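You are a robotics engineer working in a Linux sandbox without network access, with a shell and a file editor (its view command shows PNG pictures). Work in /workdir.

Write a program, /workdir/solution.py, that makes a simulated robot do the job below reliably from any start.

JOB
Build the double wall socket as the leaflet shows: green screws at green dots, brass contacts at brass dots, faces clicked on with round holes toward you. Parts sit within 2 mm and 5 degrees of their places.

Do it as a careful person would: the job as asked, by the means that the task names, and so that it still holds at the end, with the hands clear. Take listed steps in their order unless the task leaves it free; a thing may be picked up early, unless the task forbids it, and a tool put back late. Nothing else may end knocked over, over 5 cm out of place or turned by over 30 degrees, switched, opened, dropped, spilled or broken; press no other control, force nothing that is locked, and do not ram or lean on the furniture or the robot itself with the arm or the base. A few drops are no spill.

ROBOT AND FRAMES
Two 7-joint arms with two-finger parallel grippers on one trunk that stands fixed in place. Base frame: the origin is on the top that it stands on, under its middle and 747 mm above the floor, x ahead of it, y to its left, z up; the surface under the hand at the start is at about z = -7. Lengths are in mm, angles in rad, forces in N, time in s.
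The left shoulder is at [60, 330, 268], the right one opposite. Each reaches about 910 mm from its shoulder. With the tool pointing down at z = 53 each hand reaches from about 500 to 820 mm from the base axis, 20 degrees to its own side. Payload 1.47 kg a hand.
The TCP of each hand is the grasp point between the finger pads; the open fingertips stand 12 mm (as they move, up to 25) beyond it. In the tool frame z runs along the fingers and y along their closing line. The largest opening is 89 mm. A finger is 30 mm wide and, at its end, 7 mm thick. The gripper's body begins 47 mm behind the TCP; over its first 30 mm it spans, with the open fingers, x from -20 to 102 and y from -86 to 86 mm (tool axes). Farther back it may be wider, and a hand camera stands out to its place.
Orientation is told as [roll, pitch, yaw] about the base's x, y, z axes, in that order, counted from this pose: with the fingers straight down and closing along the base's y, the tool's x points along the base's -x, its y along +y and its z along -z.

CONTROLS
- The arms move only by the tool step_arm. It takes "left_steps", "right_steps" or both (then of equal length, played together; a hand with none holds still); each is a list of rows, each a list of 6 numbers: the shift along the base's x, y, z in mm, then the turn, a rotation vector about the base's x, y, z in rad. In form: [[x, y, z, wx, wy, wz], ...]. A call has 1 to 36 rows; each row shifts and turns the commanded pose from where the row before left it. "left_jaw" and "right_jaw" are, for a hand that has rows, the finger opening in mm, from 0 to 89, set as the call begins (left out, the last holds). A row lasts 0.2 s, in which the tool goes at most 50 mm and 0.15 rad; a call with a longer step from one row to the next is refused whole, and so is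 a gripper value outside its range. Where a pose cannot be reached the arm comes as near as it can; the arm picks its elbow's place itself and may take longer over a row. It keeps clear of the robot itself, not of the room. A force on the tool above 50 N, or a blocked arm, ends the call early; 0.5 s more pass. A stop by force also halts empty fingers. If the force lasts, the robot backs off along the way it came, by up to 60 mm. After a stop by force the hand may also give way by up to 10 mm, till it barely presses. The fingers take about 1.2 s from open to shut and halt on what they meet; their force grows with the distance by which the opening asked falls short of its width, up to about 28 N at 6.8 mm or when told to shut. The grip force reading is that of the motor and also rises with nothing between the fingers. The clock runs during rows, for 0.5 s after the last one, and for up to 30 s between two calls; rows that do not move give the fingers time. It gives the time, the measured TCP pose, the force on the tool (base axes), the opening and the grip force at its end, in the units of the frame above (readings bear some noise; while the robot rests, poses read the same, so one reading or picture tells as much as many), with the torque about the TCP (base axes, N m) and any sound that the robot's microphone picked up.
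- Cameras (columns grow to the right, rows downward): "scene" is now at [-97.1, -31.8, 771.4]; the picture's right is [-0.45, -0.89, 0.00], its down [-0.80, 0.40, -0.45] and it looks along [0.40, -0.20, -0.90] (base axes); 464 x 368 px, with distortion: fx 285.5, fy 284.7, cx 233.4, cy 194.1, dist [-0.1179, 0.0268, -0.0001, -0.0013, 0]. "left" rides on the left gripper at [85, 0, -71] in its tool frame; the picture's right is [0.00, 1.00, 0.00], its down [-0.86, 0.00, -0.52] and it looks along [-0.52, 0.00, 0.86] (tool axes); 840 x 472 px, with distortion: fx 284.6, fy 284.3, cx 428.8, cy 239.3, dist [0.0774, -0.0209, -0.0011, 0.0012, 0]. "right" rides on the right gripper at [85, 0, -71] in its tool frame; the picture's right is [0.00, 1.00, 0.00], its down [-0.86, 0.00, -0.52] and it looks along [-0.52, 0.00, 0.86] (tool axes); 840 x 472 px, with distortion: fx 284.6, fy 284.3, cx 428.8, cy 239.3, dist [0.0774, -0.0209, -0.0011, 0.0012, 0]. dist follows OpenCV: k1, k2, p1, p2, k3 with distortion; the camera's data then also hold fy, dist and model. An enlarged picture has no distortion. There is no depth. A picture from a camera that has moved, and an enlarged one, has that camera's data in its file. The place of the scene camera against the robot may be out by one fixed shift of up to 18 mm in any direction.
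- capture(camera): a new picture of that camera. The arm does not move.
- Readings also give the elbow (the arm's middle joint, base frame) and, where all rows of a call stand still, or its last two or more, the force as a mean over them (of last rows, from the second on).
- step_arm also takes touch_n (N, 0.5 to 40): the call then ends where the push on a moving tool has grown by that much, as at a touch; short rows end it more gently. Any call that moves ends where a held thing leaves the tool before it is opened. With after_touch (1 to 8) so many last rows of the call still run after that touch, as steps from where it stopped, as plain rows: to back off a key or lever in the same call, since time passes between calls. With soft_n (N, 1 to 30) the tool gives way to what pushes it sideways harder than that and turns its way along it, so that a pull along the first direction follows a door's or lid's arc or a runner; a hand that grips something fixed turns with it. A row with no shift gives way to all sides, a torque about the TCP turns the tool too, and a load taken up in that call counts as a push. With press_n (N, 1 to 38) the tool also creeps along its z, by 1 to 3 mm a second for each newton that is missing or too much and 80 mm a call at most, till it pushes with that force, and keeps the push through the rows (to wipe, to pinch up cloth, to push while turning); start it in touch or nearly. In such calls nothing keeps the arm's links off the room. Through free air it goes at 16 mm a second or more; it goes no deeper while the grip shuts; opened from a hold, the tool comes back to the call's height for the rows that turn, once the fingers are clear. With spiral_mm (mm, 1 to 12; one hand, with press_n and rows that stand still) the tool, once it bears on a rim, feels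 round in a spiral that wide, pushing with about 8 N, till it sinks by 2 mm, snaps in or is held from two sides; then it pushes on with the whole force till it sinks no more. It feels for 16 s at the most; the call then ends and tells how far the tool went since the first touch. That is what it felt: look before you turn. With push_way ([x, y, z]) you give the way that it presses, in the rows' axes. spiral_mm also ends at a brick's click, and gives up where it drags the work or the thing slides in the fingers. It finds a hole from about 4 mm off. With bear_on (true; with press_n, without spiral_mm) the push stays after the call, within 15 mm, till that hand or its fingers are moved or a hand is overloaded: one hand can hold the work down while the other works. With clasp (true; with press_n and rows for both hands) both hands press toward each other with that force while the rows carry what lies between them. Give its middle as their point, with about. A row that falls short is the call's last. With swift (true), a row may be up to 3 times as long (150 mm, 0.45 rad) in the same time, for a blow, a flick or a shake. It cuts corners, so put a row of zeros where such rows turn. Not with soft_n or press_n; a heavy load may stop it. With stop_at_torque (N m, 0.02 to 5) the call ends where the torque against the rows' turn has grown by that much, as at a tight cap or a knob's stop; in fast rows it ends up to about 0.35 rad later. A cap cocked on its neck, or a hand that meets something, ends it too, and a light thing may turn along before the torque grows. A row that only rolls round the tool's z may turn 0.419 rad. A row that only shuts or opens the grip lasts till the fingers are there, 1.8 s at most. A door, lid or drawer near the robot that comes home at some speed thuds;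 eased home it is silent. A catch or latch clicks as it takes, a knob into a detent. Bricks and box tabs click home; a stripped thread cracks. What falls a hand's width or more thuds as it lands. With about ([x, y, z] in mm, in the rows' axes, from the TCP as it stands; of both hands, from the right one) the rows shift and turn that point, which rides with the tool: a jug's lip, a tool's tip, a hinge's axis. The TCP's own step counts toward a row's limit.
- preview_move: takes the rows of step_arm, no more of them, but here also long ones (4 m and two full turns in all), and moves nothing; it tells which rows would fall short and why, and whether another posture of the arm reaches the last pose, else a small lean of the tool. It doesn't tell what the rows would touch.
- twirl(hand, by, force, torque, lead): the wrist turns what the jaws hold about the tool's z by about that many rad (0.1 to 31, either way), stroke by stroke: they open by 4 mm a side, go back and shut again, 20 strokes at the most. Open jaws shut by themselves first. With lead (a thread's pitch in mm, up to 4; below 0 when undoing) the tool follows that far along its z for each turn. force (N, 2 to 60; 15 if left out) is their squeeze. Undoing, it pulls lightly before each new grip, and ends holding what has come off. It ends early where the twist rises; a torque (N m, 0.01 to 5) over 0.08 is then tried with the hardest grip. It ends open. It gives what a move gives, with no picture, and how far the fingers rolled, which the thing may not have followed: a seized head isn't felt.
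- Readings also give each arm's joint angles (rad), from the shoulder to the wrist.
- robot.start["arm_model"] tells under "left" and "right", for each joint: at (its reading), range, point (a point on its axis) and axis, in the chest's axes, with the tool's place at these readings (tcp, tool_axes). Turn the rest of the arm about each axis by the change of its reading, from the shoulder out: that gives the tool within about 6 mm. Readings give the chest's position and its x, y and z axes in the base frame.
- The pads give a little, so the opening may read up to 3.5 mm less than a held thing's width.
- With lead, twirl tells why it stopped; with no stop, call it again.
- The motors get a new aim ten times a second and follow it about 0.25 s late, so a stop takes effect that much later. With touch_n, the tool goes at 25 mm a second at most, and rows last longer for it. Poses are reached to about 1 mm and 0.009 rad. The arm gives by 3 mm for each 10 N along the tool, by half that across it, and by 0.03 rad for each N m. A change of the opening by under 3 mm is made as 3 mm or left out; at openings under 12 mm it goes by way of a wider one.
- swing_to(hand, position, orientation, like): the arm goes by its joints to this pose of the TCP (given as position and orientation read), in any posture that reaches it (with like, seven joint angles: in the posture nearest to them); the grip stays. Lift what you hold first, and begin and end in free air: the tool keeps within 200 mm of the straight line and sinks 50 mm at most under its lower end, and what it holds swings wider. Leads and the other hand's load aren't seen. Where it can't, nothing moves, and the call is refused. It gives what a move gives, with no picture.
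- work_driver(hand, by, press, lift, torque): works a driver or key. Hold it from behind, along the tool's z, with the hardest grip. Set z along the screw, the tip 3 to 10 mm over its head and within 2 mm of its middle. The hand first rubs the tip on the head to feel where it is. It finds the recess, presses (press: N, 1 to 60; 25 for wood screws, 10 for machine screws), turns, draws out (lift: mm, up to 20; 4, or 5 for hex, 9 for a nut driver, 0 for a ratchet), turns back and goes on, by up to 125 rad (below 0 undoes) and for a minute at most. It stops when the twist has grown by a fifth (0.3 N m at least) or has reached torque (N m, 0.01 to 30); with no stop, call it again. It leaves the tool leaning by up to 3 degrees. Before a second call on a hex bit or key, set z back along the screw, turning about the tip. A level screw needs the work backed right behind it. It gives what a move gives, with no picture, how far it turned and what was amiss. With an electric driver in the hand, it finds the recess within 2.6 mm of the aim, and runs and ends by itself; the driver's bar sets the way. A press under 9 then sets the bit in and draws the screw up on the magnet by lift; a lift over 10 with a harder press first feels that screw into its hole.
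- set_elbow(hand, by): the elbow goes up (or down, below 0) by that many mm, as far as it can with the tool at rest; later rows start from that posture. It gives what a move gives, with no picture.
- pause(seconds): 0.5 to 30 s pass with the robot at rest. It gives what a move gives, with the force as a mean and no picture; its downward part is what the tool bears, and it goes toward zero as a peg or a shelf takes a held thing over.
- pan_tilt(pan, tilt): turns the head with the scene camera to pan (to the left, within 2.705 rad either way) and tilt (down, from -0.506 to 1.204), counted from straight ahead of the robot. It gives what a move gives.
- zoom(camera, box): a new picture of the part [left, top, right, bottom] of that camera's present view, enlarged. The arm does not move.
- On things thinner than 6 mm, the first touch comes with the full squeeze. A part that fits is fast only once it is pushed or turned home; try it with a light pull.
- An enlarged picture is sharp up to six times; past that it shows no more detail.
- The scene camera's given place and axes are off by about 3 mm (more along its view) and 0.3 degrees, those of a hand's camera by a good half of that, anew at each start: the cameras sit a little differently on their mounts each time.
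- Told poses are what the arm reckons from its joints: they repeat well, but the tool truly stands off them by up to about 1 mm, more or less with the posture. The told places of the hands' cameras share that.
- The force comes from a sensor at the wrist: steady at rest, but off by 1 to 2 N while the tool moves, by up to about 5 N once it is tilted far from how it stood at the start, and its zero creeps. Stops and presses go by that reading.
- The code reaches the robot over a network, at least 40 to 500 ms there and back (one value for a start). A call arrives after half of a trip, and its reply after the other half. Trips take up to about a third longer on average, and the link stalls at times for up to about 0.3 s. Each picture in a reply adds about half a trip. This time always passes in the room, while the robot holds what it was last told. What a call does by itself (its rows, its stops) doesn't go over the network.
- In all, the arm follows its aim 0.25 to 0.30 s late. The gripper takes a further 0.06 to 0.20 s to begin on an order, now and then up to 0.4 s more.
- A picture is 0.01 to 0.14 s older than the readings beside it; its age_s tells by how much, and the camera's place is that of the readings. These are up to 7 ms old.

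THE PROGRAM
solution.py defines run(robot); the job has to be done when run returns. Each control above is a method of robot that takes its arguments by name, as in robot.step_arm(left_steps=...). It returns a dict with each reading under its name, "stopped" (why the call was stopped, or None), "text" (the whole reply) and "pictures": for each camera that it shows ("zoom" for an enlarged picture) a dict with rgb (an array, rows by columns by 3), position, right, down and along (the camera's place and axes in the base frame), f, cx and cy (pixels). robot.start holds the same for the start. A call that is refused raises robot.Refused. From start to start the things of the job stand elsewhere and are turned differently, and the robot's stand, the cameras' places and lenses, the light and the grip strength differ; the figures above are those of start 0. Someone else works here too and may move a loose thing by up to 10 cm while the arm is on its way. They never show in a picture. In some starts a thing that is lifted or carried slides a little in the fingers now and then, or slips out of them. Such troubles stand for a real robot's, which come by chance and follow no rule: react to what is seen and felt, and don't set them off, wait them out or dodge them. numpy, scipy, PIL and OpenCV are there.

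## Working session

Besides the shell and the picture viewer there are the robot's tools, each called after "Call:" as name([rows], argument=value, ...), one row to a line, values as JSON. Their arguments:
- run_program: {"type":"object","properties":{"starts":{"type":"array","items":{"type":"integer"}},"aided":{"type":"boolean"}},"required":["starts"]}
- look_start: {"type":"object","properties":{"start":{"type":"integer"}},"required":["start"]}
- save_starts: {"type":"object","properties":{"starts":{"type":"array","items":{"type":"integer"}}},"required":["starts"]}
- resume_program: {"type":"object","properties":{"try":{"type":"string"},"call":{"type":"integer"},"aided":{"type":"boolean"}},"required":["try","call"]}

Start 0 reads:
time_s: 0.0
left_position: [386.5, -62.4, 313.3]
left_orientation: [0.0, 0.0, -0.002]
left_ft_force: [0.0, 0.0, 0.0]
left_moment: [0.0, 0.0, 0.0]
left_opening: 88.8
left_grasp_force: 0.1
left_joint angles: [0.846, 0.106, 0.033, 1.669, -0.003, 1.367, -2.264]
left_elbow: [114.0, 267.1, 553.8]
right_position: [67.9, -730.7, 350.9]
right_orientation: [0.0, 0.0, -0.002]
right_ft_force: [0.0, 0.0, 0.0]
right_moment: [0.0, 0.0, 0.0]
right_opening: 88.8
right_grasp_force: 0.0
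right_joint angles: [-1.531, -0.26, -0.016, 1.96, -0.005, 1.443, 1.597]
right_elbow: [58.0, -305.1, 565.0]
chest position: [0.0, -0.1, 267.9]
chest axes: [[1.0, -0.0002, 0.0], [0.0002, 1.0, 0.0], [0.0, 0.0, 1.0]]
head pan, tilt: [-0.468, 1.108]
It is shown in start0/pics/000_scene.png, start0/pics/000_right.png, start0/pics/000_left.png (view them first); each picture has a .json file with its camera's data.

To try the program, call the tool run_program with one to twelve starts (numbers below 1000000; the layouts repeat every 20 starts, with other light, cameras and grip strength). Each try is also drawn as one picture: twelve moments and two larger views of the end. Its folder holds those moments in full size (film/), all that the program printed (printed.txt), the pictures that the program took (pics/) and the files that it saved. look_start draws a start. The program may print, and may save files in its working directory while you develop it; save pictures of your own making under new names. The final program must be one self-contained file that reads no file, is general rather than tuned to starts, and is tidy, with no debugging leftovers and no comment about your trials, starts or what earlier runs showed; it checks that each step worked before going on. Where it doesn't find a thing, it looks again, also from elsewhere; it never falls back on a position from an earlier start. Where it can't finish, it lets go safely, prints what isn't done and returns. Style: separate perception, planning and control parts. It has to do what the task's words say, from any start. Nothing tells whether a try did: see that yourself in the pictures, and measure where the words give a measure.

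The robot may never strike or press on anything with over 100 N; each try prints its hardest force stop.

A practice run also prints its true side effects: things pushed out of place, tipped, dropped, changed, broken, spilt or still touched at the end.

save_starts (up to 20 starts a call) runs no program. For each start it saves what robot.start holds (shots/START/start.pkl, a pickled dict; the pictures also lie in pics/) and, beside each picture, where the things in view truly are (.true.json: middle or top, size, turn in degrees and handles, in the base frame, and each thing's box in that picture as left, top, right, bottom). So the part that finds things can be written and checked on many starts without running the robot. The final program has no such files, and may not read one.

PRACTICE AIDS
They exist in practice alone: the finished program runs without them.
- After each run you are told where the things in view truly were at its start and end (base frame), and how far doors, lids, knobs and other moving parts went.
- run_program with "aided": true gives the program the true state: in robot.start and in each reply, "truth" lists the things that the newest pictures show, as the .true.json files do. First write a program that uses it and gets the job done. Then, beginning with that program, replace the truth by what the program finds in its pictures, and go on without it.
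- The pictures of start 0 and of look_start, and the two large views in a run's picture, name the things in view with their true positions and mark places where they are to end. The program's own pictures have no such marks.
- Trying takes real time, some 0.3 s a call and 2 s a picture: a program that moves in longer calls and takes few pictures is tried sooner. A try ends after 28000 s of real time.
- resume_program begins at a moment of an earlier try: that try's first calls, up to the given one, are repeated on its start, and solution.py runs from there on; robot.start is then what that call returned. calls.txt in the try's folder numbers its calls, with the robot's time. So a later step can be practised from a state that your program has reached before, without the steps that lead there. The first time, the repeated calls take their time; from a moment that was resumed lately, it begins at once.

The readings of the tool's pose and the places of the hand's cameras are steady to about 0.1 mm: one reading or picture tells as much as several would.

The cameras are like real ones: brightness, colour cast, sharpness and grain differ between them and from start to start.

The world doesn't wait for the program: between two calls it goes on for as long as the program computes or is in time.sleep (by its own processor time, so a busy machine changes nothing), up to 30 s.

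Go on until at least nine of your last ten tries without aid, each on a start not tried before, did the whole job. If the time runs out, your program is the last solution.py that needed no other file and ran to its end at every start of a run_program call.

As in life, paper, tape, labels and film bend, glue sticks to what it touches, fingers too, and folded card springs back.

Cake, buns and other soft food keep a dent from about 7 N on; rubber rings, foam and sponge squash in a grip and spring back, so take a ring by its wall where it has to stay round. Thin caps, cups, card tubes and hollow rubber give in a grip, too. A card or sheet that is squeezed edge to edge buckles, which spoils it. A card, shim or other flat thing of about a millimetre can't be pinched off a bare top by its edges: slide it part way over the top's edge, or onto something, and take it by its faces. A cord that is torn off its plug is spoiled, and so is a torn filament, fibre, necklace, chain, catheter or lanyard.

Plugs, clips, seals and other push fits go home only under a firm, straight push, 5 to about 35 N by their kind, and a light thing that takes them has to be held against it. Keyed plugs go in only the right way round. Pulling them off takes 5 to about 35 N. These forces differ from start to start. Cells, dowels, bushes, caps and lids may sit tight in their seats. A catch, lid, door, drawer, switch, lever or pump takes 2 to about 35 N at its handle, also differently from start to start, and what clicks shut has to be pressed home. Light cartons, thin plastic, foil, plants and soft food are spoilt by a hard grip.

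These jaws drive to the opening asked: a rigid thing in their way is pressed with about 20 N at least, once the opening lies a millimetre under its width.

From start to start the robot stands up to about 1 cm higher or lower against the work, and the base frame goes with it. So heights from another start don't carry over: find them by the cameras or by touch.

```bash
cd /workdir && ls -laR . | head -50 && cat start0/pics/*.json; nproc; free -g; python3 -c "import cv2, scipy, numpy; print(cv2.__version__, scipy.__version__, numpy.__version__)"
```

```text
.:
total 16
drwxr-xr-x  4 agent agent 4096 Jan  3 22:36 .
drwxr-xr-x 22 root  root  4096 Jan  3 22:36 ..
drwxr-xr-x  2 agent agent 4096 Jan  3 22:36 pics
drwxr-xr-x  3 agent agent 4096 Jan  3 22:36 start0

./pics:
total 8
drwxr-xr-x 2 agent agent 4096 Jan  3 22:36 .
drwxr-xr-x 4 agent agent 4096 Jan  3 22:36 ..

./start0:
total 12
drwxr-xr-x 3 agent agent 4096 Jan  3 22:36 .
drwxr-xr-x 4 agent agent 4096 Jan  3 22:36 ..
drwxr-xr-x 2 agent agent 4096 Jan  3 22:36 pics

./start0/pics:
total 1192
drwxr-xr-x 2 agent agent   4096 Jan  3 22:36 .
drwxr-xr-x 3 agent agent   4096 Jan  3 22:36 ..
-rw-r--r-- 1 agent agent    272 Jan  1  1970 000_left.json
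-rw-r--r-- 1 agent agent 432353 Jan  1  1970 000_left.png
-rw-r--r-- 1 agent agent    274 Jan  1  1970 000_right.json
-rw-r--r-- 1 agent agent 521115 Jan  1  1970 000_right.png
-rw-r--r-- 1 agent agent    274 Jan  1  1970 000_scene.json
-rw-r--r-- 1 agent agent 241137 Jan  1  1970 000_scene.png
{"position": [301.6, -61.8, 383.8], "right": [0.0007, 1.0, -0.0008], "down": [0.8558, -0.0002, 0.5174], "along": [0.5174, -0.001, -0.8558], "f": 284.6, "cx": 428.8, "cy": 239.3, "fy": 284.3, "dist": [0.0774, -0.0209, -0.0011, 0.0012, 0], "model": "radial", "age_s": 0.044}{"position": [-16.8, -730.6, 422.4], "right": [0.0015, 1.0, -0.0001], "down": [0.8563, -0.0013, 0.5164], "along": [0.5164, -0.0009, -0.8563], "f": 284.6, "cx": 428.8, "cy": 239.3, "fy": 284.3, "dist": [0.0774, -0.0209, -0.0011, 0.0012, 0], "model": "radial", "age_s": 0.022}{"position": [-97.1, -31.8, 771.4], "right": [-0.4518, -0.8921, 0.0], "down": [-0.7985, 0.4044, -0.446], "along": [0.3979, -0.2015, -0.895], "f": 285.5, "cx": 233.4, "cy": 194.1, "fy": 284.7, "dist": [-0.1179, 0.0268, -0.0001, -0.0013, 0], "model": "radial", "age_s": 0.043}2
               total        used        free      shared  buff/cache   available
Mem:               3           0           3           0           0           3
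Swap:              0           0           0
4.12.0 1.16.1 2.3.5
```

View /workdir/start0/pics/000_scene.png

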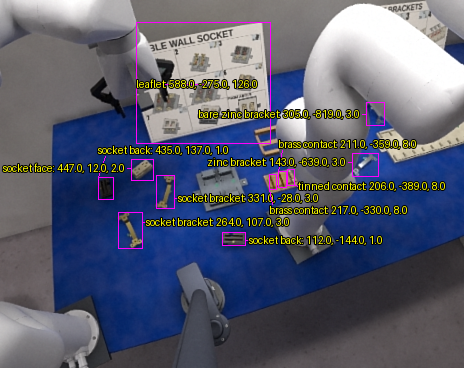

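View /workdir/start0/pics/000_left.png

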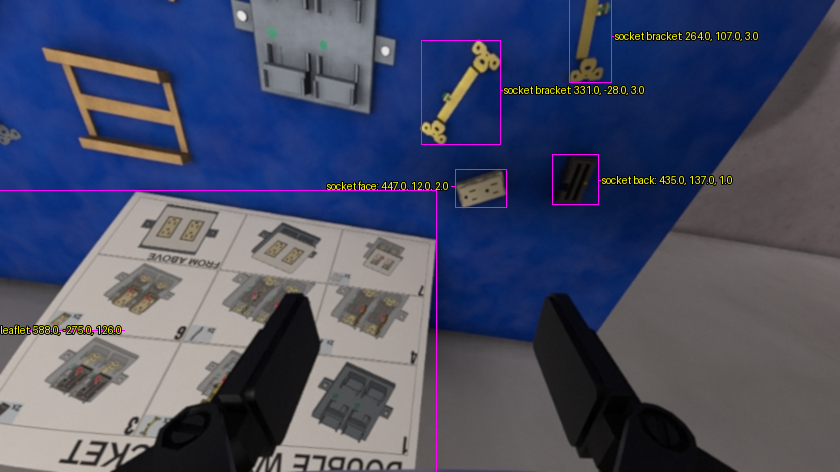

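View /workdir/start0/pics/000_right.png

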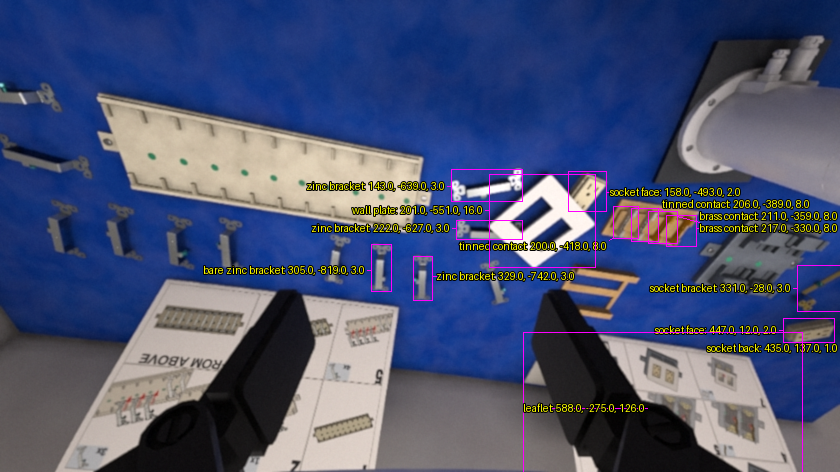

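Call:
save_starts(starts=[0,1,2,3,4,5,6,7,8,9,10,11,12,13,14,15,16,17,18,19])

```text
shots/0: start.pkl, pics/000_scene.true.json, pics/000_right.true.json, pics/000_left.true.json
shots/1: start.pkl, pics/000_scene.true.json, pics/000_right.true.json, pics/000_left.true.json
shots/2: start.pkl, pics/000_scene.true.json, pics/000_right.true.json, pics/000_left.true.json
shots/3: start.pkl, pics/000_scene.true.json, pics/000_right.true.json, pics/000_left.true.json
shots/4: start.pkl, pics/000_scene.true.json, pics/000_right.true.json, pics/000_left.true.json
shots/5: start.pkl, pics/000_scene.true.json, pics/000_right.true.json, pics/000_left.true.json
shots/6: start.pkl, pics/000_scene.true.json, pics/000_right.true.json, pics/000_left.true.json
shots/7: start.pkl, pics/000_scene.true.json, pics/000_right.true.json, pics/000_left.true.json
shots/8: start.pkl, pics/000_scene.true.json, pics/000_right.true.json, pics/000_left.true.json
shots/9: start.pkl, pics/000_scene.true.json, pics/000_right.true.json, pics/000_left.true.json
shots/10: start.pkl, pics/000_scene.true.json, pics/000_right.true.json, pics/000_left.true.json
shots/11: start.pkl, pics/000_scene.true.json, pics/000_right.true.json, pics/000_left.true.json
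shots/12: start.pkl, pics/000_scene.true.json, pics/000_right.true.json, pics/000_left.true.json
shots/13: start.pkl, pics/000_scene.true.json, pics/000_right.true.json, pics/000_left.true.json
shots/14: start.pkl, pics/000_scene.true.json, pics/000_right.true.json, pics/000_left.true.json
shots/15: start.pkl, pics/000_scene.true.json, pics/000_right.true.json, pics/000_left.true.json
shots/16: start.pkl, pics/000_scene.true.json, pics/000_right.true.json, pics/000_left.true.json
shots/17: start.pkl, pics/000_scene.true.json, pics/000_right.true.json, pics/000_left.true.json
shots/18: start.pkl, pics/000_scene.true.json, pics/000_right.true.json, pics/000_left.true.json
shots/19: start.pkl, pics/000_scene.true.json, pics/000_right.true.json, pics/000_left.true.json
```

```bash
cd /workdir && ls -R shots | head -40; cat shots/0/pics/*scene.true.json; python3 -c "
import pickle
s=pickle.load(open('shots/0/start.pkl','rb'))
for k,v in s.items():
    if k!='pictures': print(k, v)
for k,v in s['pictures'].items(): print(k, {a:(b if a!='rgb' else b.shape) for a,b in v.items()})
"
```

```text
shots:
0
1
10
11
12
13
14
15
16
17
18
19
2
3
4
5
6
7
8
9

shots/0:
pics
start.pkl

shots/0/pics:
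000_left.json
000_left.png
000_left.true.json
000_right.json
000_right.png
000_right.true.json
000_scene.json
000_scene.png
000_scene.true.json

shots/1:
pics
start.pkl
{"time_s": 0.0, "things": [{"name": "socket bracket", "centre": [331.0, -28.0, 3.0], "size": [106.0, 33.0, 20.0], "yaw": -36.0, "tilt": 180, "foot_top_z": [-7.0, 14.0], "box": [156, 175, 174, 208]}, {"name": "socket back", "centre": [435.0, 137.0, 1.0], "size": [63.0, 34.0, 16.0], "yaw": -6.0, "tilt": 0, "foot_top_z": [-7.0, 9.0], "box": [98, 177, 113, 199]}, {"name": "brass contact", "centre": [217.0, -330.0, 8.0], "size": [48.0, 4.0, 18.0], "yaw": -10.0, "tilt": 0, "foot_top_z": [-1.0, 17.0], "box": [269, 174, 276, 189]}, {"name": "tinned contact", "centre": [206.0, -389.0, 8.0], "size": [48.0, 4.0, 18.0], "yaw": -10.0, "tilt": 0, "foot_top_z": [-1.0, 17.0], "box": [287, 169, 294, 185]}, {"name": "socket bracket", "centre": [264.0, 107.0, 3.0], "size": [106.0, 33.0, 20.0], "yaw": -176.0, "tilt": 180, "foot_top_z": [-7.0, 14.0], "box": [118, 212, 142, 248]}, {"name": "socket back", "centre": [112.0, -144.0, 1.0], "size": [63.0, 34.0, 16.0], "yaw": 61.0, "tilt": 0, "foot_top_z": [-7.0, 9.0], "box": [222, 232, 245, 245]}, {"name": "brass contact", "centre": [211.0, -359.0, 8.0], "size": [48.0, 4.0, 18.0], "yaw": -10.0, "tilt": 0, "foot_top_z": [-1.0, 17.0], "box": [278, 171, 286, 187]}, {"name": "tinned contact", "centre": [200.0, -418.0, 8.0], "size": [48.0, 4.0, 18.0], "yaw": -10.0, "tilt": 0, "foot_top_z": [-1.0, 17.0]}, {"name": "wall plate", "centre": [201.0, -551.0, 16.0], "size": [120.0, 116.0, 6.0], "yaw": 47.0, "tilt": 1, "foot_top_z": [12.0, 20.0]}, {"name": "socket face", "centre": [158.0, -493.0, 2.0], "size": [63.0, 34.0, 18.0], "yaw": 157.0, "tilt": 0, "foot_top_z": [-7.0, 12.0]}, {"name": "socket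 face", "centre": [447.0, 12.0, 2.0], "size": [63.0, 34.0, 18.0], "yaw": 109.0, "tilt": 0, "foot_top_z": [-7.0, 12.0], "box": [131, 159, 153, 180]}, {"name": "zinc bracket", "centre": [143.0, -639.0, 3.0], "size": [106.0, 33.0, 20.0], "yaw": -79.0, "tilt": 0, "foot_top_z": [-7.0, 14.0], "box": [352, 153, 378, 176]}, {"name": "leaflet", "centre": [588.0, -275.0, 126.0], "size": [420.0, 193.0, 265.0], "yaw": -101.0, "tilt": 0, "foot_top_z": [-7.0, 259.0], "box": [136, 22, 270, 143]}, {"name": "zinc bracket", "centre": [222.0, -627.0, 3.0], "size": [106.0, 33.0, 20.0], "yaw": 87.0, "tilt": 0, "foot_top_z": [-7.0, 14.0]}, {"name": "bare zinc bracket", "centre": [305.0, -819.0, 3.0], "size": [106.0, 33.0, 20.0], "yaw": -7.0, "tilt": 0, "foot_top_z": [-7.0, 14.0], "box": [366, 102, 384, 125]}, {"name": "zinc bracket", "centre": [329.0, -742.0, 3.0], "size": [106.0, 33.0, 20.0], "yaw": 178.0, "tilt": 0, "foot_top_z": [-7.0, 14.0]}]}stopped None
text time_s: 0.0
left_position: [386.5, -62.4, 313.3]
left_orientation: [0.0, 0.0, -0.002]
left_ft_force: [0.0, 0.0, 0.0]
left_moment: [0.0, 0.0, 0.0]
left_opening: 88.8
left_grasp_force: 0.1
left_joint angles: [0.846, 0.106, 0.033, 1.669, -0.003, 1.367, -2.264]
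left_elbow: [114.0, 267.1, 553.8]
right_position: [67.9, -730.7, 350.9]
right_orientation: [0.0, 0.0, -0.002]
right_ft_force: [0.0, 0.0, 0.0]
right_moment: [0.0, 0.0, 0.0]
right_opening: 88.8
right_grasp_force: 0.0
right_joint angles: [-1.531, -0.26, -0.016, 1.96, -0.005, 1.443, 1.597]
right_elbow: [58.0, -305.1, 565.0]
chest position: [0.0, -0.1, 267.9]
chest axes: [[1.0, -0.0002, 0.0], [0.0002, 1.0, 0.0], [0.0, 0.0, 1.0]]
head pan, tilt: [-0.468, 1.108]
time_s 0.0
left_position [386.5, -62.4, 313.3]
left_orientation [0.0, 0.0, -0.002]
left_ft_force [0.0, 0.0, 0.0]
left_moment [0.0, 0.0, 0.0]
left_opening 88.8
left_grasp_force 0.1
left_joint angles [0.846, 0.106, 0.033, 1.669, -0.003, 1.367, -2.264]
left_elbow [114.0, 267.1, 553.8]
right_position [67.9, -730.7, 350.9]
right_orientation [0.0, 0.0, -0.002]
right_ft_force [0.0, 0.0, 0.0]
right_moment [0.0, 0.0, 0.0]
right_opening 88.8
right_grasp_force 0.0
right_joint angles [-1.531, -0.26, -0.016, 1.96, -0.005, 1.443, 1.597]
right_elbow [58.0, -305.1, 565.0]
chest position [0.0, -0.1, 267.9]
chest axes [[1.0, -0.0002, 0.0], [0.0002, 1.0, 0.0], [0.0, 0.0, 1.0]]
head pan, tilt [-0.468, 1.108]
arm_model {'left': {'at': [0.84614, 0.10594, 0.03299, 1.66923, -0.00384, 1.36624, -2.26282], 'range': [[-3.05433, 3.05433], [-2.02458, 2.05949], [-3.05433, 3.05433], [-0.05236, 3.15905], [-3.05433, 3.05433], [-1.65806, 3.10669], [-3.05433, 3.05433]], 'point': [[60.0, 330.0, 0.0], [60.0, 330.0, 0.0], [80.5, 306.8, 291.4], [113.8, 266.6, 285.8], [337.9, -3.8, 292.2], [337.9, -3.8, 292.2], [386.3, -62.3, 195.3]], 'axis': [[0.0, 0.0, -1.0], [0.7487, 0.6629, 0.0], [-0.0701, 0.0792, -0.9944], [0.77, 0.638, -0.0035], [-0.6242, 0.7545, 0.2029], [0.7705, 0.6374, 0.0003], [-0.0004, 0.0, 1.0]], 'slides': [False, False, False, False, False, False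, False], 'tcp': [386.4, -62.3, 45.5], 'tool_axes': [[-1.0, 0.0009, -0.0004], [0.0009, 1.0, 0.0], [0.0004, 0.0, -1.0]]}, 'right': {'at': [-1.53135, -0.26075, -0.01606, 1.95948, -0.00471, 1.44339, 1.59698], 'range': [[-3.05433, 3.05433], [-2.02458, 2.05949], [-3.05433, 3.05433], [-0.05236, 3.15905], [-3.05433, 3.05433], [-1.65806, 3.10669], [-3.05433, 3.05433]], 'point': [[60.0, -330.0, 0.0], [60.0, -330.0, 0.0], [57.0, -254.5, 283.1], [58.2, -305.2, 296.7], [66.4, -654.7, 329.8], [66.4, -654.7, 329.8], [68.2, -730.6, 232.8]], 'axis': [[0.0, 0.0, 1.0], [0.9992, 0.0394, 0.0], [-0.0101, 0.2577, 0.9662], [0.9997, 0.0239, 0.0041], [0.0243, -0.9915, -0.1276], [0.9997, 0.0245, -0.0006], [-0.0006, 0.0005, -1.0]], 'slides': [False, False, False, False, False, False, False], 'tcp': [68.1, -730.6, 83.0], 'tool_axes': [[-1.0, 0.0017, 0.0006], [0.0017, 1.0, 0.0005], [-0.0006, 0.0005, -1.0]]}}
scene {'position': array([-97.1, -31.8, 771.4]), 'right': array([-0.4518, -0.8921,  0.    ]), 'down': array([-0.7985,  0.4044, -0.446 ]), 'along': array([ 0.3979, -0.2015, -0.895 ]), 'f': 285.5, 'cx': 233.4, 'cy': 194.1, 'fy': 284.7, 'dist': array([-1.179e-01,  2.680e-02, -1.000e-04, -1.300e-03,  0.000e+00]), 'model': 'radial', 'age_s': 0.043, 'rgb': (368, 464, 3)}
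right {'position': array([ -16.8, -730.6,  422.4]), 'right': array([ 1.5e-03,  1.0e+00, -1.0e-04]), 'down': array([ 0.8563, -0.0013,  0.5164]), 'along': array([ 0.5164, -0.0009, -0.8563]), 'f': 284.6, 'cx': 428.8, 'cy': 239.3, 'fy': 284.3, 'dist': array([ 0.0774, -0.0209, -0.0011,  0.0012,  0.    ]), 'model': 'radial', 'age_s': 0.022, 'rgb': (472, 840, 3)}
left {'position': array([301.6, -61.8, 383.8]), 'right': array([ 7.e-04,  1.e+00, -8.e-04]), 'down': array([ 8.558e-01, -2.000e-04,  5.174e-01]), 'along': array([ 0.5174, -0.001 , -0.8558]), 'f': 284.6, 'cx': 428.8, 'cy': 239.3, 'fy': 284.3, 'dist': array([ 0.0774, -0.0209, -0.0011,  0.0012,  0.    ]), 'model': 'radial', 'age_s': 0.044, 'rgb': (472, 840, 3)}
```

```bash
cd /workdir && mkdir -p dev view && cat > dev/list.py <<'E'
import json,pickle,glob
for s in range(20):
    st=pickle.load(open(f'shots/{s}/start.pkl','rb'))
    th={}
    for f in glob.glob(f'shots/{s}/pics/*.true.json'):
        for t in json.load(open(f))['things']:
            th[(t['name'],tuple(t.get('centre',t.get('top',[]))))]=t
    print('---',s,st['left_position'],st['right_position'],st['head pan, tilt'],st['chest position'])
    for k in sorted(th):
        t=th[k]
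        print('  ',{a:b for a,b in t.items() if a not in('box','size')}.values())
E
python3 dev/list.py | sed 's/dict_values//' | head -150
python3 - <<'E'
import cv2,numpy as np
ims=[cv2.imread(f'/workdir/shots/{s}/pics/000_scene.png') for s in range(20)]
for k in range(2):
    sub=ims[k*12:k*12+12]
    while len(sub)%4: sub.append(sub[0]*0)
    cv2.imwrite(f'/workdir/view/sc{k}.png',np.vstack([np.hstack(sub[i:i+4]) for i in range(0,len(sub),4)]))
E
```

```text
--- 0 [386.5, -62.4, 313.3] [67.9, -730.7, 350.9] [-0.468, 1.108] [0.0, -0.1, 267.9]
   (['bare zinc bracket', [305.0, -819.0, 3.0], -7.0, 0, [-7.0, 14.0]])
   (['brass contact', [211.0, -359.0, 8.0], -10.0, 0, [-1.0, 17.0]])
   (['brass contact', [217.0, -330.0, 8.0], -10.0, 0, [-1.0, 17.0]])
   (['leaflet', [588.0, -275.0, 126.0], -101.0, 0, [-7.0, 259.0]])
   (['socket back', [112.0, -144.0, 1.0], 61.0, 0, [-7.0, 9.0]])
   (['socket back', [435.0, 137.0, 1.0], -6.0, 0, [-7.0, 9.0]])
   (['socket bracket', [264.0, 107.0, 3.0], -176.0, 180, [-7.0, 14.0]])
   (['socket bracket', [331.0, -28.0, 3.0], -36.0, 180, [-7.0, 14.0]])
   (['socket face', [158.0, -493.0, 2.0], 157.0, 0, [-7.0, 12.0]])
   (['socket face', [447.0, 12.0, 2.0], 109.0, 0, [-7.0, 12.0]])
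   (['tinned contact', [200.0, -418.0, 8.0], -10.0, 0, [-1.0, 17.0]])
   (['tinned contact', [206.0, -389.0, 8.0], -10.0, 0, [-1.0, 17.0]])
   (['wall plate', [201.0, -551.0, 16.0], 47.0, 1, [12.0, 20.0]])
   (['zinc bracket', [143.0, -639.0, 3.0], -79.0, 0, [-7.0, 14.0]])
   (['zinc bracket', [222.0, -627.0, 3.0], 87.0, 0, [-7.0, 14.0]])
   (['zinc bracket', [329.0, -742.0, 3.0], 178.0, 0, [-7.0, 14.0]])
--- 1 [361.9, 149.2, 331.7] [444.4, -128.1, 253.8] [-0.016, 1.075] [0.0, 0.1, 268.0]
   (['brass contact', [206.0, -151.0, 11.0], -4.0, 0, [2.0, 20.0]])
   (['brass contact', [208.0, -121.0, 11.0], -4.0, 0, [2.0, 20.0]])
   (['leaflet', [589.0, 15.0, 129.0], -95.0, 0, [-4.0, 262.0]])
   (['socket back', [422.0, -50.0, 4.0], 25.0, 0, [-4.0, 12.0]])
   (['socket back', [459.0, 370.0, 4.0], -78.0, 0, [-4.0, 12.0]])
   (['socket bracket', [154.0, 151.0, 6.0], 34.0, 180, [-4.0, 17.0]])
   (['socket bracket', [219.0, 255.0, 6.0], 178.0, 180, [-4.0, 17.0]])
   (['socket face', [70.0, -225.0, 5.0], 151.0, 0, [-4.0, 15.0]])
   (['socket face', [440.0, 180.0, 5.0], 57.0, 0, [-4.0, 15.0]])
   (['tinned contact', [201.0, -211.0, 11.0], -4.0, 0, [2.0, 20.0]])
   (['tinned contact', [203.0, -181.0, 11.0], -4.0, 0, [2.0, 20.0]])
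   (['wall plate', [307.0, -186.0, 17.0], -85.0, 0, [14.0, 20.0]])
   (['zinc bracket', [244.0, -435.0, 6.0], 78.0, 0, [-4.0, 17.0]])
   (['zinc bracket', [365.0, -429.0, 6.0], 10.0, 0, [-4.0, 17.0]])
--- 2 [490.3, 95.7, 304.8] [448.4, -354.4, 273.4] [-0.113, 1.143] [-0.0, 0.1, 268.1]
   (['bare zinc bracket', [323.0, -675.0, 1.0], -8.0, 0, [-9.0, 11.0]])
   (['leaflet', [588.0, -214.0, 123.0], -102.0, 0, [-9.0, 256.0]])
   (['socket back', [429.0, -163.0, -1.0], 173.0, 0, [-9.0, 7.0]])
   (['socket back', [430.0, -30.0, -1.0], 74.0, 0, [-9.0, 7.0]])
   (['socket bracket', [194.0, 91.0, 1.0], -29.0, 180, [-9.0, 11.0]])
   (['socket bracket', [385.0, 123.0, 1.0], 159.0, 180, [-9.0, 11.0]])
   (['socket face', [172.0, 5.0, 0.0], 51.0, 0, [-9.0, 9.0]])
   (['socket face', [186.0, -365.0, 0.0], -32.0, 0, [-9.0, 9.0]])
   (['wall plate', [144.0, -171.0, -6.0], 74.0, 0, [-9.0, -4.0]])
   (['zinc bracket', [241.0, -501.0, 1.0], 71.0, 0, [-9.0, 11.0]])
   (['zinc bracket', [349.0, -599.0, 1.0], 177.0, 0, [-9.0, 11.0]])
   (['zinc bracket', [361.0, -509.0, 1.0], 3.0, 0, [-9.0, 11.0]])
--- 3 [389.9, 249.1, 298.3] [374.0, -115.6, 332.2] [-0.026, 1.147] [0.0, 0.2, 268.1]
   (['brass contact', [299.0, -109.0, 6.0], 12.0, 0, [-3.0, 15.0]])
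   (['brass contact', [305.0, -139.0, 6.0], 12.0, 0, [-3.0, 15.0]])
   (['leaflet', [522.0, 183.0, 123.0], -97.0, 0, [-9.0, 256.0]])
   (['socket back', [161.0, 117.0, -1.0], -73.0, 0, [-9.0, 7.0]])
   (['socket back', [208.0, 402.0, -1.0], -105.0, 0, [-9.0, 7.0]])
   (['socket bracket', [239.0, 324.0, 1.0], -168.0, 180, [-9.0, 11.0]])
   (['socket bracket', [275.0, 214.0, 1.0], 23.0, 180, [-9.0, 11.0]])
   (['socket face', [141.0, -402.0, 0.0], -156.0, 0, [-9.0, 9.0]])
   (['socket face', [367.0, 458.0, 0.0], 92.0, 0, [-9.0, 9.0]])
   (['tinned contact', [311.0, -168.0, 6.0], 12.0, 0, [-3.0, 15.0]])
   (['tinned contact', [317.0, -198.0, 6.0], 12.0, 0, [-3.0, 15.0]])
   (['wall plate', [229.0, -414.0, 13.0], 49.0, 1, [9.0, 18.0]])
   (['zinc bracket', [294.0, -407.0, 1.0], 121.0, 0, [-9.0, 11.0]])
   (['zinc bracket', [534.0, -362.0, 1.0], 26.0, 0, [-9.0, 11.0]])
--- 4 [352.4, 471.9, 276.1] [498.6, 7.8, 277.9] [0.237, 1.1] [0.2, -0.1, 268.0]
   (['brass contact', [283.0, 48.0, 10.0], -14.0, 0, [1.0, 19.0]])
   (['leaflet', [642.0, 113.0, 128.0], -101.0, 0, [-5.0, 261.0]])
   (['socket back', [469.0, 163.0, 3.0], -87.0, 0, [-5.0, 11.0]])
   (['socket back', [581.0, 424.0, 3.0], 79.0, 0, [-5.0, 11.0]])
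   (['socket bracket', [329.0, 353.0, 6.0], 143.0, 180, [-5.0, 16.0]])
   (['socket bracket', [442.0, 289.0, 6.0], -14.0, 180, [-5.0, 16.0]])
   (['socket face', [169.0, 335.0, 5.0], -163.0, 0, [-5.0, 14.0]])
   (['socket face', [227.0, -155.0, 5.0], 89.0, 0, [-5.0, 14.0]])
   (['wall plate', [164.0, -145.0, 10.0], 125.0, 8, [-5.0, 24.0]])
   (['zinc bracket', [385.0, -282.0, 6.0], 0.0, 0, [-5.0, 16.0]])
--- 5 [383.3, 259.6, 301.0] [378.7, -100.9, 336.4] [-0.058, 1.11] [-0.0, 0.1, 268.0]
   (['brass contact', [249.0, -113.0, 9.0], 4.0, 0, [0.0, 18.0]])
   (['brass contact', [251.0, -143.0, 9.0], 4.0, 0, [0.0, 18.0]])
   (['leaflet', [596.0, 67.0, 127.0], -86.0, 0, [-6.0, 260.0]])
   (['socket back', [382.0, 123.0, 2.0], -11.0, 0, [-6.0, 10.0]])
   (['socket back', [455.0, -25.0, 2.0], -71.0, 0, [-6.0, 10.0]])
   (['socket bracket', [199.0, 177.0, 5.0], 43.0, 180, [-6.0, 15.0]])
   (['socket bracket', [331.0, 313.0, 5.0], 149.0, 180, [-6.0, 15.0]])
   (['socket face', [210.0, -299.0, 4.0], -119.0, 0, [-6.0, 13.0]])
   (['socket face', [503.0, 368.0, 4.0], 10.0, 0, [-6.0, 13.0]])
   (['tinned contact', [253.0, -173.0, 9.0], 4.0, 0, [0.0, 18.0]])
   (['tinned contact', [256.0, -203.0, 9.0], 4.0, 0, [0.0, 18.0]])
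   (['wall plate', [388.0, -286.0, 6.0], -129.0, 9, [-6.0, 18.0]])
   (['zinc bracket', [354.0, -383.0, 5.0], 79.0, 0, [-6.0, 15.0]])
   (['zinc bracket', [474.0, -374.0, 5.0], 11.0, 0, [-6.0, 15.0]])
--- 6 [377.7, 103.1, 347.6] [453.1, -381.3, 306.5] [-0.154, 1.087] [0.0, 0.0, 268.1]
   (['brass contact', [302.0, -248.0, 10.0], 3.0, 0, [1.0, 19.0]])
   (['brass contact', [304.0, -278.0, 10.0], 3.0, 0, [1.0, 19.0]])
   (['leaflet', [653.0, -69.0, 128.0], -86.0, 0, [-5.0, 260.0]])
   (['socket back', [397.0, 279.0, 3.0], -27.0, 0, [-5.0, 11.0]])
   (['socket back', [400.0, 166.0, 3.0], -59.0, 0, [-5.0, 11.0]])
   (['socket bracket', [209.0, 87.0, 5.0], 13.0, 180, [-5.0, 16.0]])
   (['socket bracket', [376.0, 77.0, 5.0], -162.0, 180, [-5.0, 16.0]])
   (['socket face', [149.0, 231.0, 4.0], -133.0, 0, [-5.0, 14.0]])
   (['socket face', [317.0, -390.0, 4.0], 26.0, 0, [-5.0, 14.0]])
   (['tinned contact', [305.0, -308.0, 10.0], 3.0, 0, [1.0, 19.0]])
   (['tinned contact', [307.0, -338.0, 10.0], 3.0, 0, [1.0, 19.0]])
   (['wall plate', [463.0, -216.0, 8.0], -144.0, 10, [-5.0, 21.0]])
   (['zinc bracket', [299.0, -564.0, 5.0], -81.0, 0, [-5.0, 16.0]])
   (['zinc bracket', [378.0, -555.0, 5.0], 85.0, 0, [-5.0, 16.0]])
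   (['zinc bracket', [497.0, -534.0, 5.0], 17.0, 0, [-5.0, 16.0]])
   (['zinc bracket', [507.0, -623.0, 5.0], -169.0, 0, [-5.0, 16.0]])
--- 7 [385.0, 75.3, 329.9] [420.6, -329.4, 302.6] [-0.223, 1.096] [-0.1, 0.1, 268.0]
   (['brass contact', [259.0, -210.0, 5.0], -8.0, 0, [-4.0, 14.0]])
   (['brass contact', [264.0, -180.0, 5.0], -8.0, 0, [-4.0, 14.0]])
   (['leaflet', [616.0, -102.0, 123.0], -100.0, 0, [-10.0, 255.0]])
   (['socket back', [445.0, -130.0, -2.0], 178.0, 0, [-10.0, 6.0]])
   (['socket back', [485.0, 177.0, -2.0], 135.0, 0, [-10.0, 6.0]])
   (['socket bracket', [220.0, 190.0, 0.0], 173.0, 180, [-10.0, 11.0]])
   (['socket bracket', [229.0, 111.0, 0.0], 25.0, 180, [-10.0, 11.0]])
   (['socket face', [252.0, -336.0, -1.0], -20.0, 0, [-10.0, 9.0]])
   (['socket face', [457.0, -20.0, -1.0], -140.0, 0, [-10.0, 9.0]])
   (['tinned contact', [251.0, -269.0, 5.0], -8.0, 0, [-4.0, 14.0]])
   (['tinned contact', [255.0, -239.0, 5.0], -8.0, 0, [-4.0, 14.0]])
   (['wall plate', [275.0, -415.0, 9.0], -158.0, 11, [-10.0, 28.0]])
   (['zinc bracket', [229.0, -468.0, 0.0], 57.0, 0, [-10.0, 11.0]])
   (['zinc bracket', [344.0, -506.0, 0.0], -11.0, 0, [-10.0, 11.0]])
   (['zinc bracket', [391.0, -588.0, 0.0], 180.0, 0, [-10.0, 11.0]])
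--- 8 [432.1, 166.2, 297.5] [403.6, -226.4, 305.7] [-0.031, 1.185] [-0.0, -0.1, 268.0]
   (['brass contact', [226.0, -161.0, 10.0], -7.0, 0, [1.0, 19.0]])
   (['leaflet', [564.0, 28.0, 127.0], -107.0, 0, [-5.0, 260.0]])
   (['socket back', [390.0, 343.0, 3.0], 95.0, 0, [-5.0, 11.0]])
   (['socket back', [391.0, 70.0, 3.0], -121.0, 0, [-5.0, 11.0]])
   (['socket bracket', [197.0, 174.0, 5.0], -3.0, 180, [-5.0, 15.0]])
   (['socket bracket', [308.0, 239.0, 5.0], -168.0, 180, [-5.0, 15.0]])
   (['socket face', [51.0, -207.0, 4.0], -163.0, 0, [-5.0, 13.0]])
   (['socket face', [148.0, 71.0, 4.0], -144.0, 0, [-5.0, 13.0]])
   (['tinned contact', [219.0, -220.0, 10.0], -7.0, 0, [1.0, 19.0]])
   (['tinned contact', [222.0, -190.0, 10.0], -7.0, 0, [1.0, 19.0]])
   (['wall plate', [269.0, -321.0, -3.0], 154.0, 0, [-5.0, 0.0]])
   (['zinc bracket', [177.0, -449.0, 5.0], -86.0, 0, [-5.0, 15.0]])
   (['zinc bracket', [257.0, -447.0, 5.0], 80.0, 0, [-5.0, 15.0]])
   (['zinc bracket', [366.0, -535.0, 5.0], -179.0, 0, [-5.0, 15.0]])
   (['zinc bracket', [372.0, -446.0, 5.0], 7.0, 0, [-5.0, 15.0]])
--- 9 [383.9, 77.3, 344.1] [523.4, -344.9, 265.4] [-0.213, 1.133] [0.1, 0.1, 267.9]
   (['brass contact', [298.0, -181.0, 13.0], 10.0, 0, [4.0, 22.0]])
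   (['brass contact', [303.0, -211.0, 13.0], 10.0, 0, [4.0, 22.0]])
   (['leaflet', [623.0, -47.0, 131.0], -85.0, 0, [-2.0, 264.0]])
   (['socket back', [399.0, 102.0, 6.0], -14.0, 0, [-2.0, 14.0]])
   (['socket back', [429.0, -106.0, 6.0], 120.0, 0, [-2.0, 14.0]])
   (['socket bracket', [140.0, 207.0, 8.0], -158.0, 180, [-2.0, 19.0]])
   (['socket bracket', [176.0, 26.0, 8.0], 52.0, 180, [-2.0, 19.0]])
   (['socket face', [263.0, -383.0, 7.0], -100.0, 0, [-2.0, 17.0]])
   (['socket face', [424.0, 2.0, 7.0], -19.0, 0, [-2.0, 17.0]])
   (['tinned contact', [308.0, -240.0, 13.0], 10.0, 0, [4.0, 22.0]])
   (['tinned contact', [313.0, -270.0, 13.0], 10.0, 0, [4.0, 22.0]])
   (['wall plate', [424.0, -174.0, 19.0], -123.0, 0, [16.0, 22.0]])
   (['zinc bracket', [333.0, -495.0, 8.0], -74.0, 0, [-2.0, 19.0]])
   (['zinc bracket', [411.0, -476.0, 8.0], 92.0, 0, [-2.0, 19.0]])
```

View /workdir/view/sc0.png

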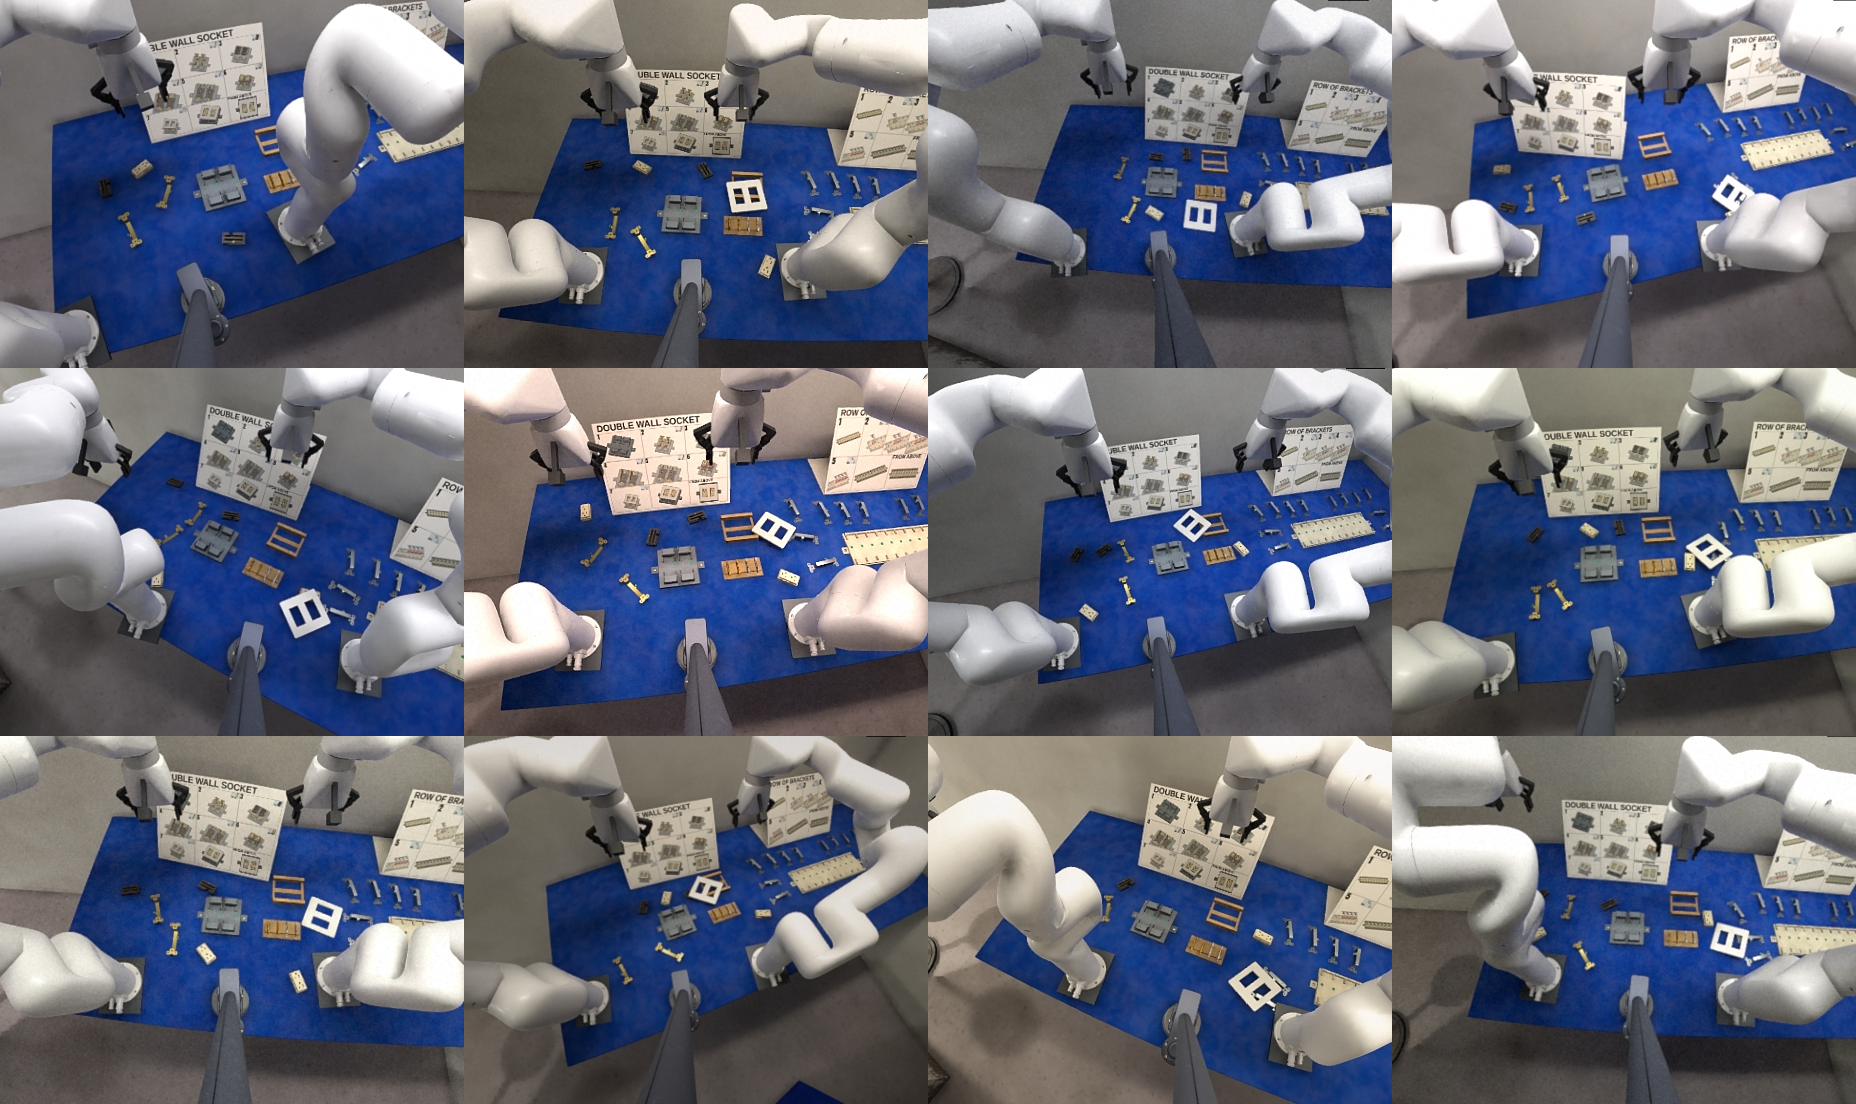

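```bash
cd /workdir && python3 dev/list.py | sed 's/dict_values//' | grep -v -e zinc -e tinned | sed -n '/^--- 10/,$p' | tr -d "'[]()" ; cat > solution.py <<'E'
import numpy as np
def run(robot):
    r=robot.step_arm(left_steps=[[0,30,0,0,0,0]]*6,right_steps=[[0,-30,0,0,0,0]]*6)
    print(r['text'])
    print(r.keys(), r['pictures'].keys())
    r=robot.capture(camera='scene')
    print(r['text'])
    r=robot.zoom(camera='scene',box=[150,30,290,150])
    print(r['text'])
    print({a:(b if a!='rgb' else b.shape) for a,b in r['pictures']['zoom'].items()})
    for y in (45,70,95):
      for x in (155,190,225):
        r=robot.zoom(camera='scene',box=[x,y,x+64,y+52])
E
```

```text
--- 10 186.7, 710.3, 349.1 462.5, 28.4, 296.2 0.304, 1.112 -0.1, -0.1, 268.0
   leaflet, 595.0, 104.0, 124.0, -95.0, 0, -8.0, 257.0
   socket back, 327.0, 585.0, 0.0, 108.0, 0, -8.0, 8.0
   socket back, 415.0, 334.0, 0.0, -38.0, 0, -8.0, 8.0
   socket bracket, 245.0, 461.0, 2.0, 173.0, 180, -8.0, 12.0
   socket bracket, 289.0, 355.0, 2.0, 15.0, 180, -8.0, 12.0
   socket face, 350.0, -193.0, 1.0, 77.0, 0, -8.0, 10.0
   socket face, 398.0, 545.0, 1.0, -117.0, 0, -8.0, 10.0
   wall plate, 171.0, -188.0, 8.0, -130.0, 11, -8.0, 24.0
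--- 11 470.1, 426.6, 352.1 386.7, -62.2, 294.7 0.119, 1.122 -0.0, -0.0, 268.1
   brass contact, 254.0, -94.0, 9.0, 3.0, 0, 0.0, 18.0
   brass contact, 256.0, -124.0, 9.0, 3.0, 0, 0.0, 18.0
   leaflet, 588.0, 136.0, 127.0, -89.0, 0, -6.0, 260.0
   socket back, 369.0, 147.0, 2.0, 126.0, 0, -6.0, 10.0
   socket back, 382.0, 433.0, 2.0, 137.0, 0, -6.0, 10.0
   socket bracket, 146.0, 201.0, 4.0, 39.0, 180, -6.0, 15.0
   socket bracket, 335.0, 301.0, 4.0, 180.0, 180, -6.0, 15.0
   socket face, 206.0, 395.0, 3.0, 131.0, 0, -6.0, 13.0
   socket face, 353.0, -242.0, 3.0, 6.0, 0, -6.0, 13.0
   wall plate, 269.0, -320.0, 9.0, -107.0, 11, -6.0, 23.0
--- 12 186.6, 709.6, 310.6 457.3, 73.8, 261.6 0.339, 1.108 0.1, -0.0, 267.8
   brass contact, 270.0, 44.0, 13.0, -9.0, 0, 4.0, 22.0
   leaflet, 658.0, 175.0, 130.0, -98.0, 0, -2.0, 263.0
   socket back, 215.0, 481.0, 6.0, 47.0, 0, -2.0, 14.0
   socket back, 461.0, 397.0, 6.0, 18.0, 0, -2.0, 14.0
   socket bracket, 355.0, 459.0, 8.0, -154.0, 180, -2.0, 18.0
   socket bracket, 383.0, 338.0, 8.0, -5.0, 180, -2.0, 18.0
   socket face, 291.0, 583.0, 7.0, -178.0, 0, -2.0, 16.0
   socket face, 423.0, -141.0, 7.0, -102.0, 0, -2.0, 16.0
   wall plate, 199.0, -123.0, 13.0, -35.0, 12, -2.0, 28.0
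--- 13 520.2, 74.6, 268.1 435.7, -469.8, 251.6 -0.578, 1.201 0.0, -0.2, 268.1
   leaflet, 577.0, -127.0, 130.0, -104.0, 0, -3.0, 263.0
   socket back, 410.0, -3.0, 5.0, 15.0, 0, -3.0, 13.0
   socket back, 418.0, -92.0, 5.0, -82.0, 0, -3.0, 13.0
   socket bracket, 132.0, 43.0, 8.0, -9.0, 180, -3.0, 18.0
   socket bracket, 270.0, 119.0, 8.0, -160.0, 180, -3.0, 18.0
   socket face, 2.0, -169.0, 7.0, -129.0, 0, -3.0, 16.0
   socket face, 437.0, 126.0, 7.0, -174.0, 0, -3.0, 16.0
   wall plate, 248.0, -421.0, 19.0, -59.0, 13, -3.0, 41.0
--- 14 456.8, 75.3, 274.6 376.9, -268.8, 330.4 -0.087, 1.201 -0.0, 0.1, 267.9
   brass contact, 241.0, -256.0, 9.0, -10.0, 0, 0.0, 18.0
   brass contact, 246.0, -226.0, 9.0, -10.0, 0, 0.0, 18.0
   leaflet, 627.0, -49.0, 126.0, -103.0, 0, -6.0, 259.0
   socket back, 436.0, -141.0, 2.0, -158.0, 0, -6.0, 10.0
   socket back, 481.0, 73.0, 2.0, 136.0, 0, -6.0, 10.0
   socket bracket, 176.0, 39.0, 4.0, 9.0, 180, -6.0, 14.0
   socket bracket, 204.0, 156.0, 4.0, -163.0, 180, -6.0, 14.0
   socket face, 102.0, -244.0, 3.0, -41.0, 0, -6.0, 12.0
   socket face, 434.0, 292.0, 3.0, 95.0, 0, -6.0, 12.0
   wall plate, 352.0, -308.0, 14.0, -76.0, 0, 12.0, 17.0
--- 15 414.6, 488.9, 307.5 459.4, 56.7, 250.3 0.246, 1.107 0.1, -0.0, 268.0
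   leaflet, 622.0, 49.0, 132.0, -107.0, 0, -1.0, 265.0
   socket back, 361.0, 293.0, 7.0, -4.0, 0, -1.0, 15.0
   socket back, 490.0, 364.0, 7.0, 8.0, 0, -1.0, 15.0
   socket bracket, 244.0, 313.0, 10.0, 31.0, 180, -1.0, 20.0
   socket bracket, 337.0, 388.0, 10.0, 176.0, 180, -1.0, 20.0
   socket face, 219.0, -126.0, 9.0, -20.0, 0, -1.0, 18.0
   wall plate, 196.0, -148.0, 22.0, 29.0, 3, 15.0, 28.0
--- 16 408.8, 216.2, 303.5 443.6, -130.6, 261.6 0.033, 1.201 0.1, -0.1, 268.0
   brass contact, 266.0, -153.0, 11.0, 4.0, 0, 2.0, 20.0
   brass contact, 268.0, -183.0, 11.0, 4.0, 0, 2.0, 20.0
   leaflet, 596.0, 18.0, 128.0, -87.0, 0, -4.0, 261.0
   socket back, 222.0, 324.0, 4.0, -37.0, 0, -4.0, 12.0
   socket back, 398.0, 49.0, 4.0, -66.0, 0, -4.0, 12.0
   socket bracket, 152.0, 119.0, 6.0, 32.0, 180, -4.0, 16.0
   socket bracket, 275.0, 176.0, 6.0, 157.0, 180, -4.0, 16.0
   socket face, 117.0, -229.0, 5.0, 107.0, 0, -4.0, 14.0
   socket face, 380.0, 275.0, 5.0, 179.0, 0, -4.0, 14.0
   wall plate, 398.0, -180.0, 17.0, 51.0, 0, 14.0, 19.0
--- 17 365.7, 138.6, 351.4 408.2, -218.6, 288.9 -0.19, 1.107 0.1, 0.1, 268.1
   brass contact, 315.0, -234.0, 13.0, 7.0, 0, 4.0, 22.0
   brass contact, 318.0, -264.0, 13.0, 7.0, 0, 4.0, 22.0
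   leaflet, 656.0, -31.0, 130.0, -82.0, 0, -2.0, 263.0
   socket back, 187.0, -169.0, 6.0, 131.0, 0, -2.0, 14.0
   socket back, 388.0, 94.0, 6.0, -77.0, 0, -2.0, 14.0
   socket bracket, 199.0, 53.0, 8.0, -14.0, 180, -2.0, 18.0
   socket bracket, 257.0, 202.0, 8.0, -174.0, 180, -2.0, 18.0
   socket face, 142.0, 228.0, 7.0, 52.0, 0, -2.0, 16.0
   socket face, 520.0, -435.0, 7.0, -3.0, 0, -2.0, 16.0
   wall plate, 464.0, -54.0, 0.0, -174.0, 0, -2.0, 3.0
--- 18 435.6, 157.4, 266.1 458.0, -190.3, 303.1 -0.063, 1.115 0.2, 0.2, 267.9
   brass contact, 265.0, -250.0, 7.0, -4.0, 0, -2.0, 16.0
   brass contact, 268.0, -220.0, 7.0, -4.0, 0, -2.0, 16.0
   leaflet, 638.0, -101.0, 125.0, -96.0, 0, -8.0, 258.0
   socket back, 143.0, 244.0, 0.0, 140.0, 0, -8.0, 8.0
   socket back, 144.0, -42.0, 0.0, 165.0, 0, -8.0, 8.0
   socket bracket, 250.0, 67.0, 3.0, -23.0, 180, -8.0, 13.0
   socket bracket, 398.0, 176.0, 3.0, -152.0, 180, -8.0, 13.0
   socket face, 335.0, -418.0, 2.0, 102.0, 0, -8.0, 11.0
   socket face, 421.0, 295.0, 2.0, -44.0, 0, -8.0, 11.0
   wall plate, 441.0, 26.0, 1.0, 174.0, 6, -8.0, 10.0
--- 19 378.7, 99.8, 301.3 407.9, -343.7, 297.5 -0.145, 1.094 0.0, 0.2, 267.9
   brass contact, 289.0, -267.0, 7.0, 4.0, 0, -2.0, 16.0
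   brass contact, 291.0, -297.0, 7.0, 4.0, 0, -2.0, 16.0
   leaflet, 632.0, -64.0, 124.0, -83.0, 0, -8.0, 257.0
   socket back, 177.0, -152.0, 0.0, -17.0, 0, -8.0, 8.0
   socket back, 455.0, 167.0, 0.0, -22.0, 0, -8.0, 8.0
   socket bracket, 186.0, 13.0, 2.0, 8.0, 180, -8.0, 12.0
   socket bracket, 397.0, 97.0, 2.0, -175.0, 180, -8.0, 12.0
   socket face, 271.0, 243.0, 1.0, -163.0, 0, -8.0, 10.0
   socket face, 416.0, -452.0, 1.0, 170.0, 0, -8.0, 10.0
   wall plate, 437.0, -180.0, -6.0, -96.0, 0, -8.0, -3.0
```

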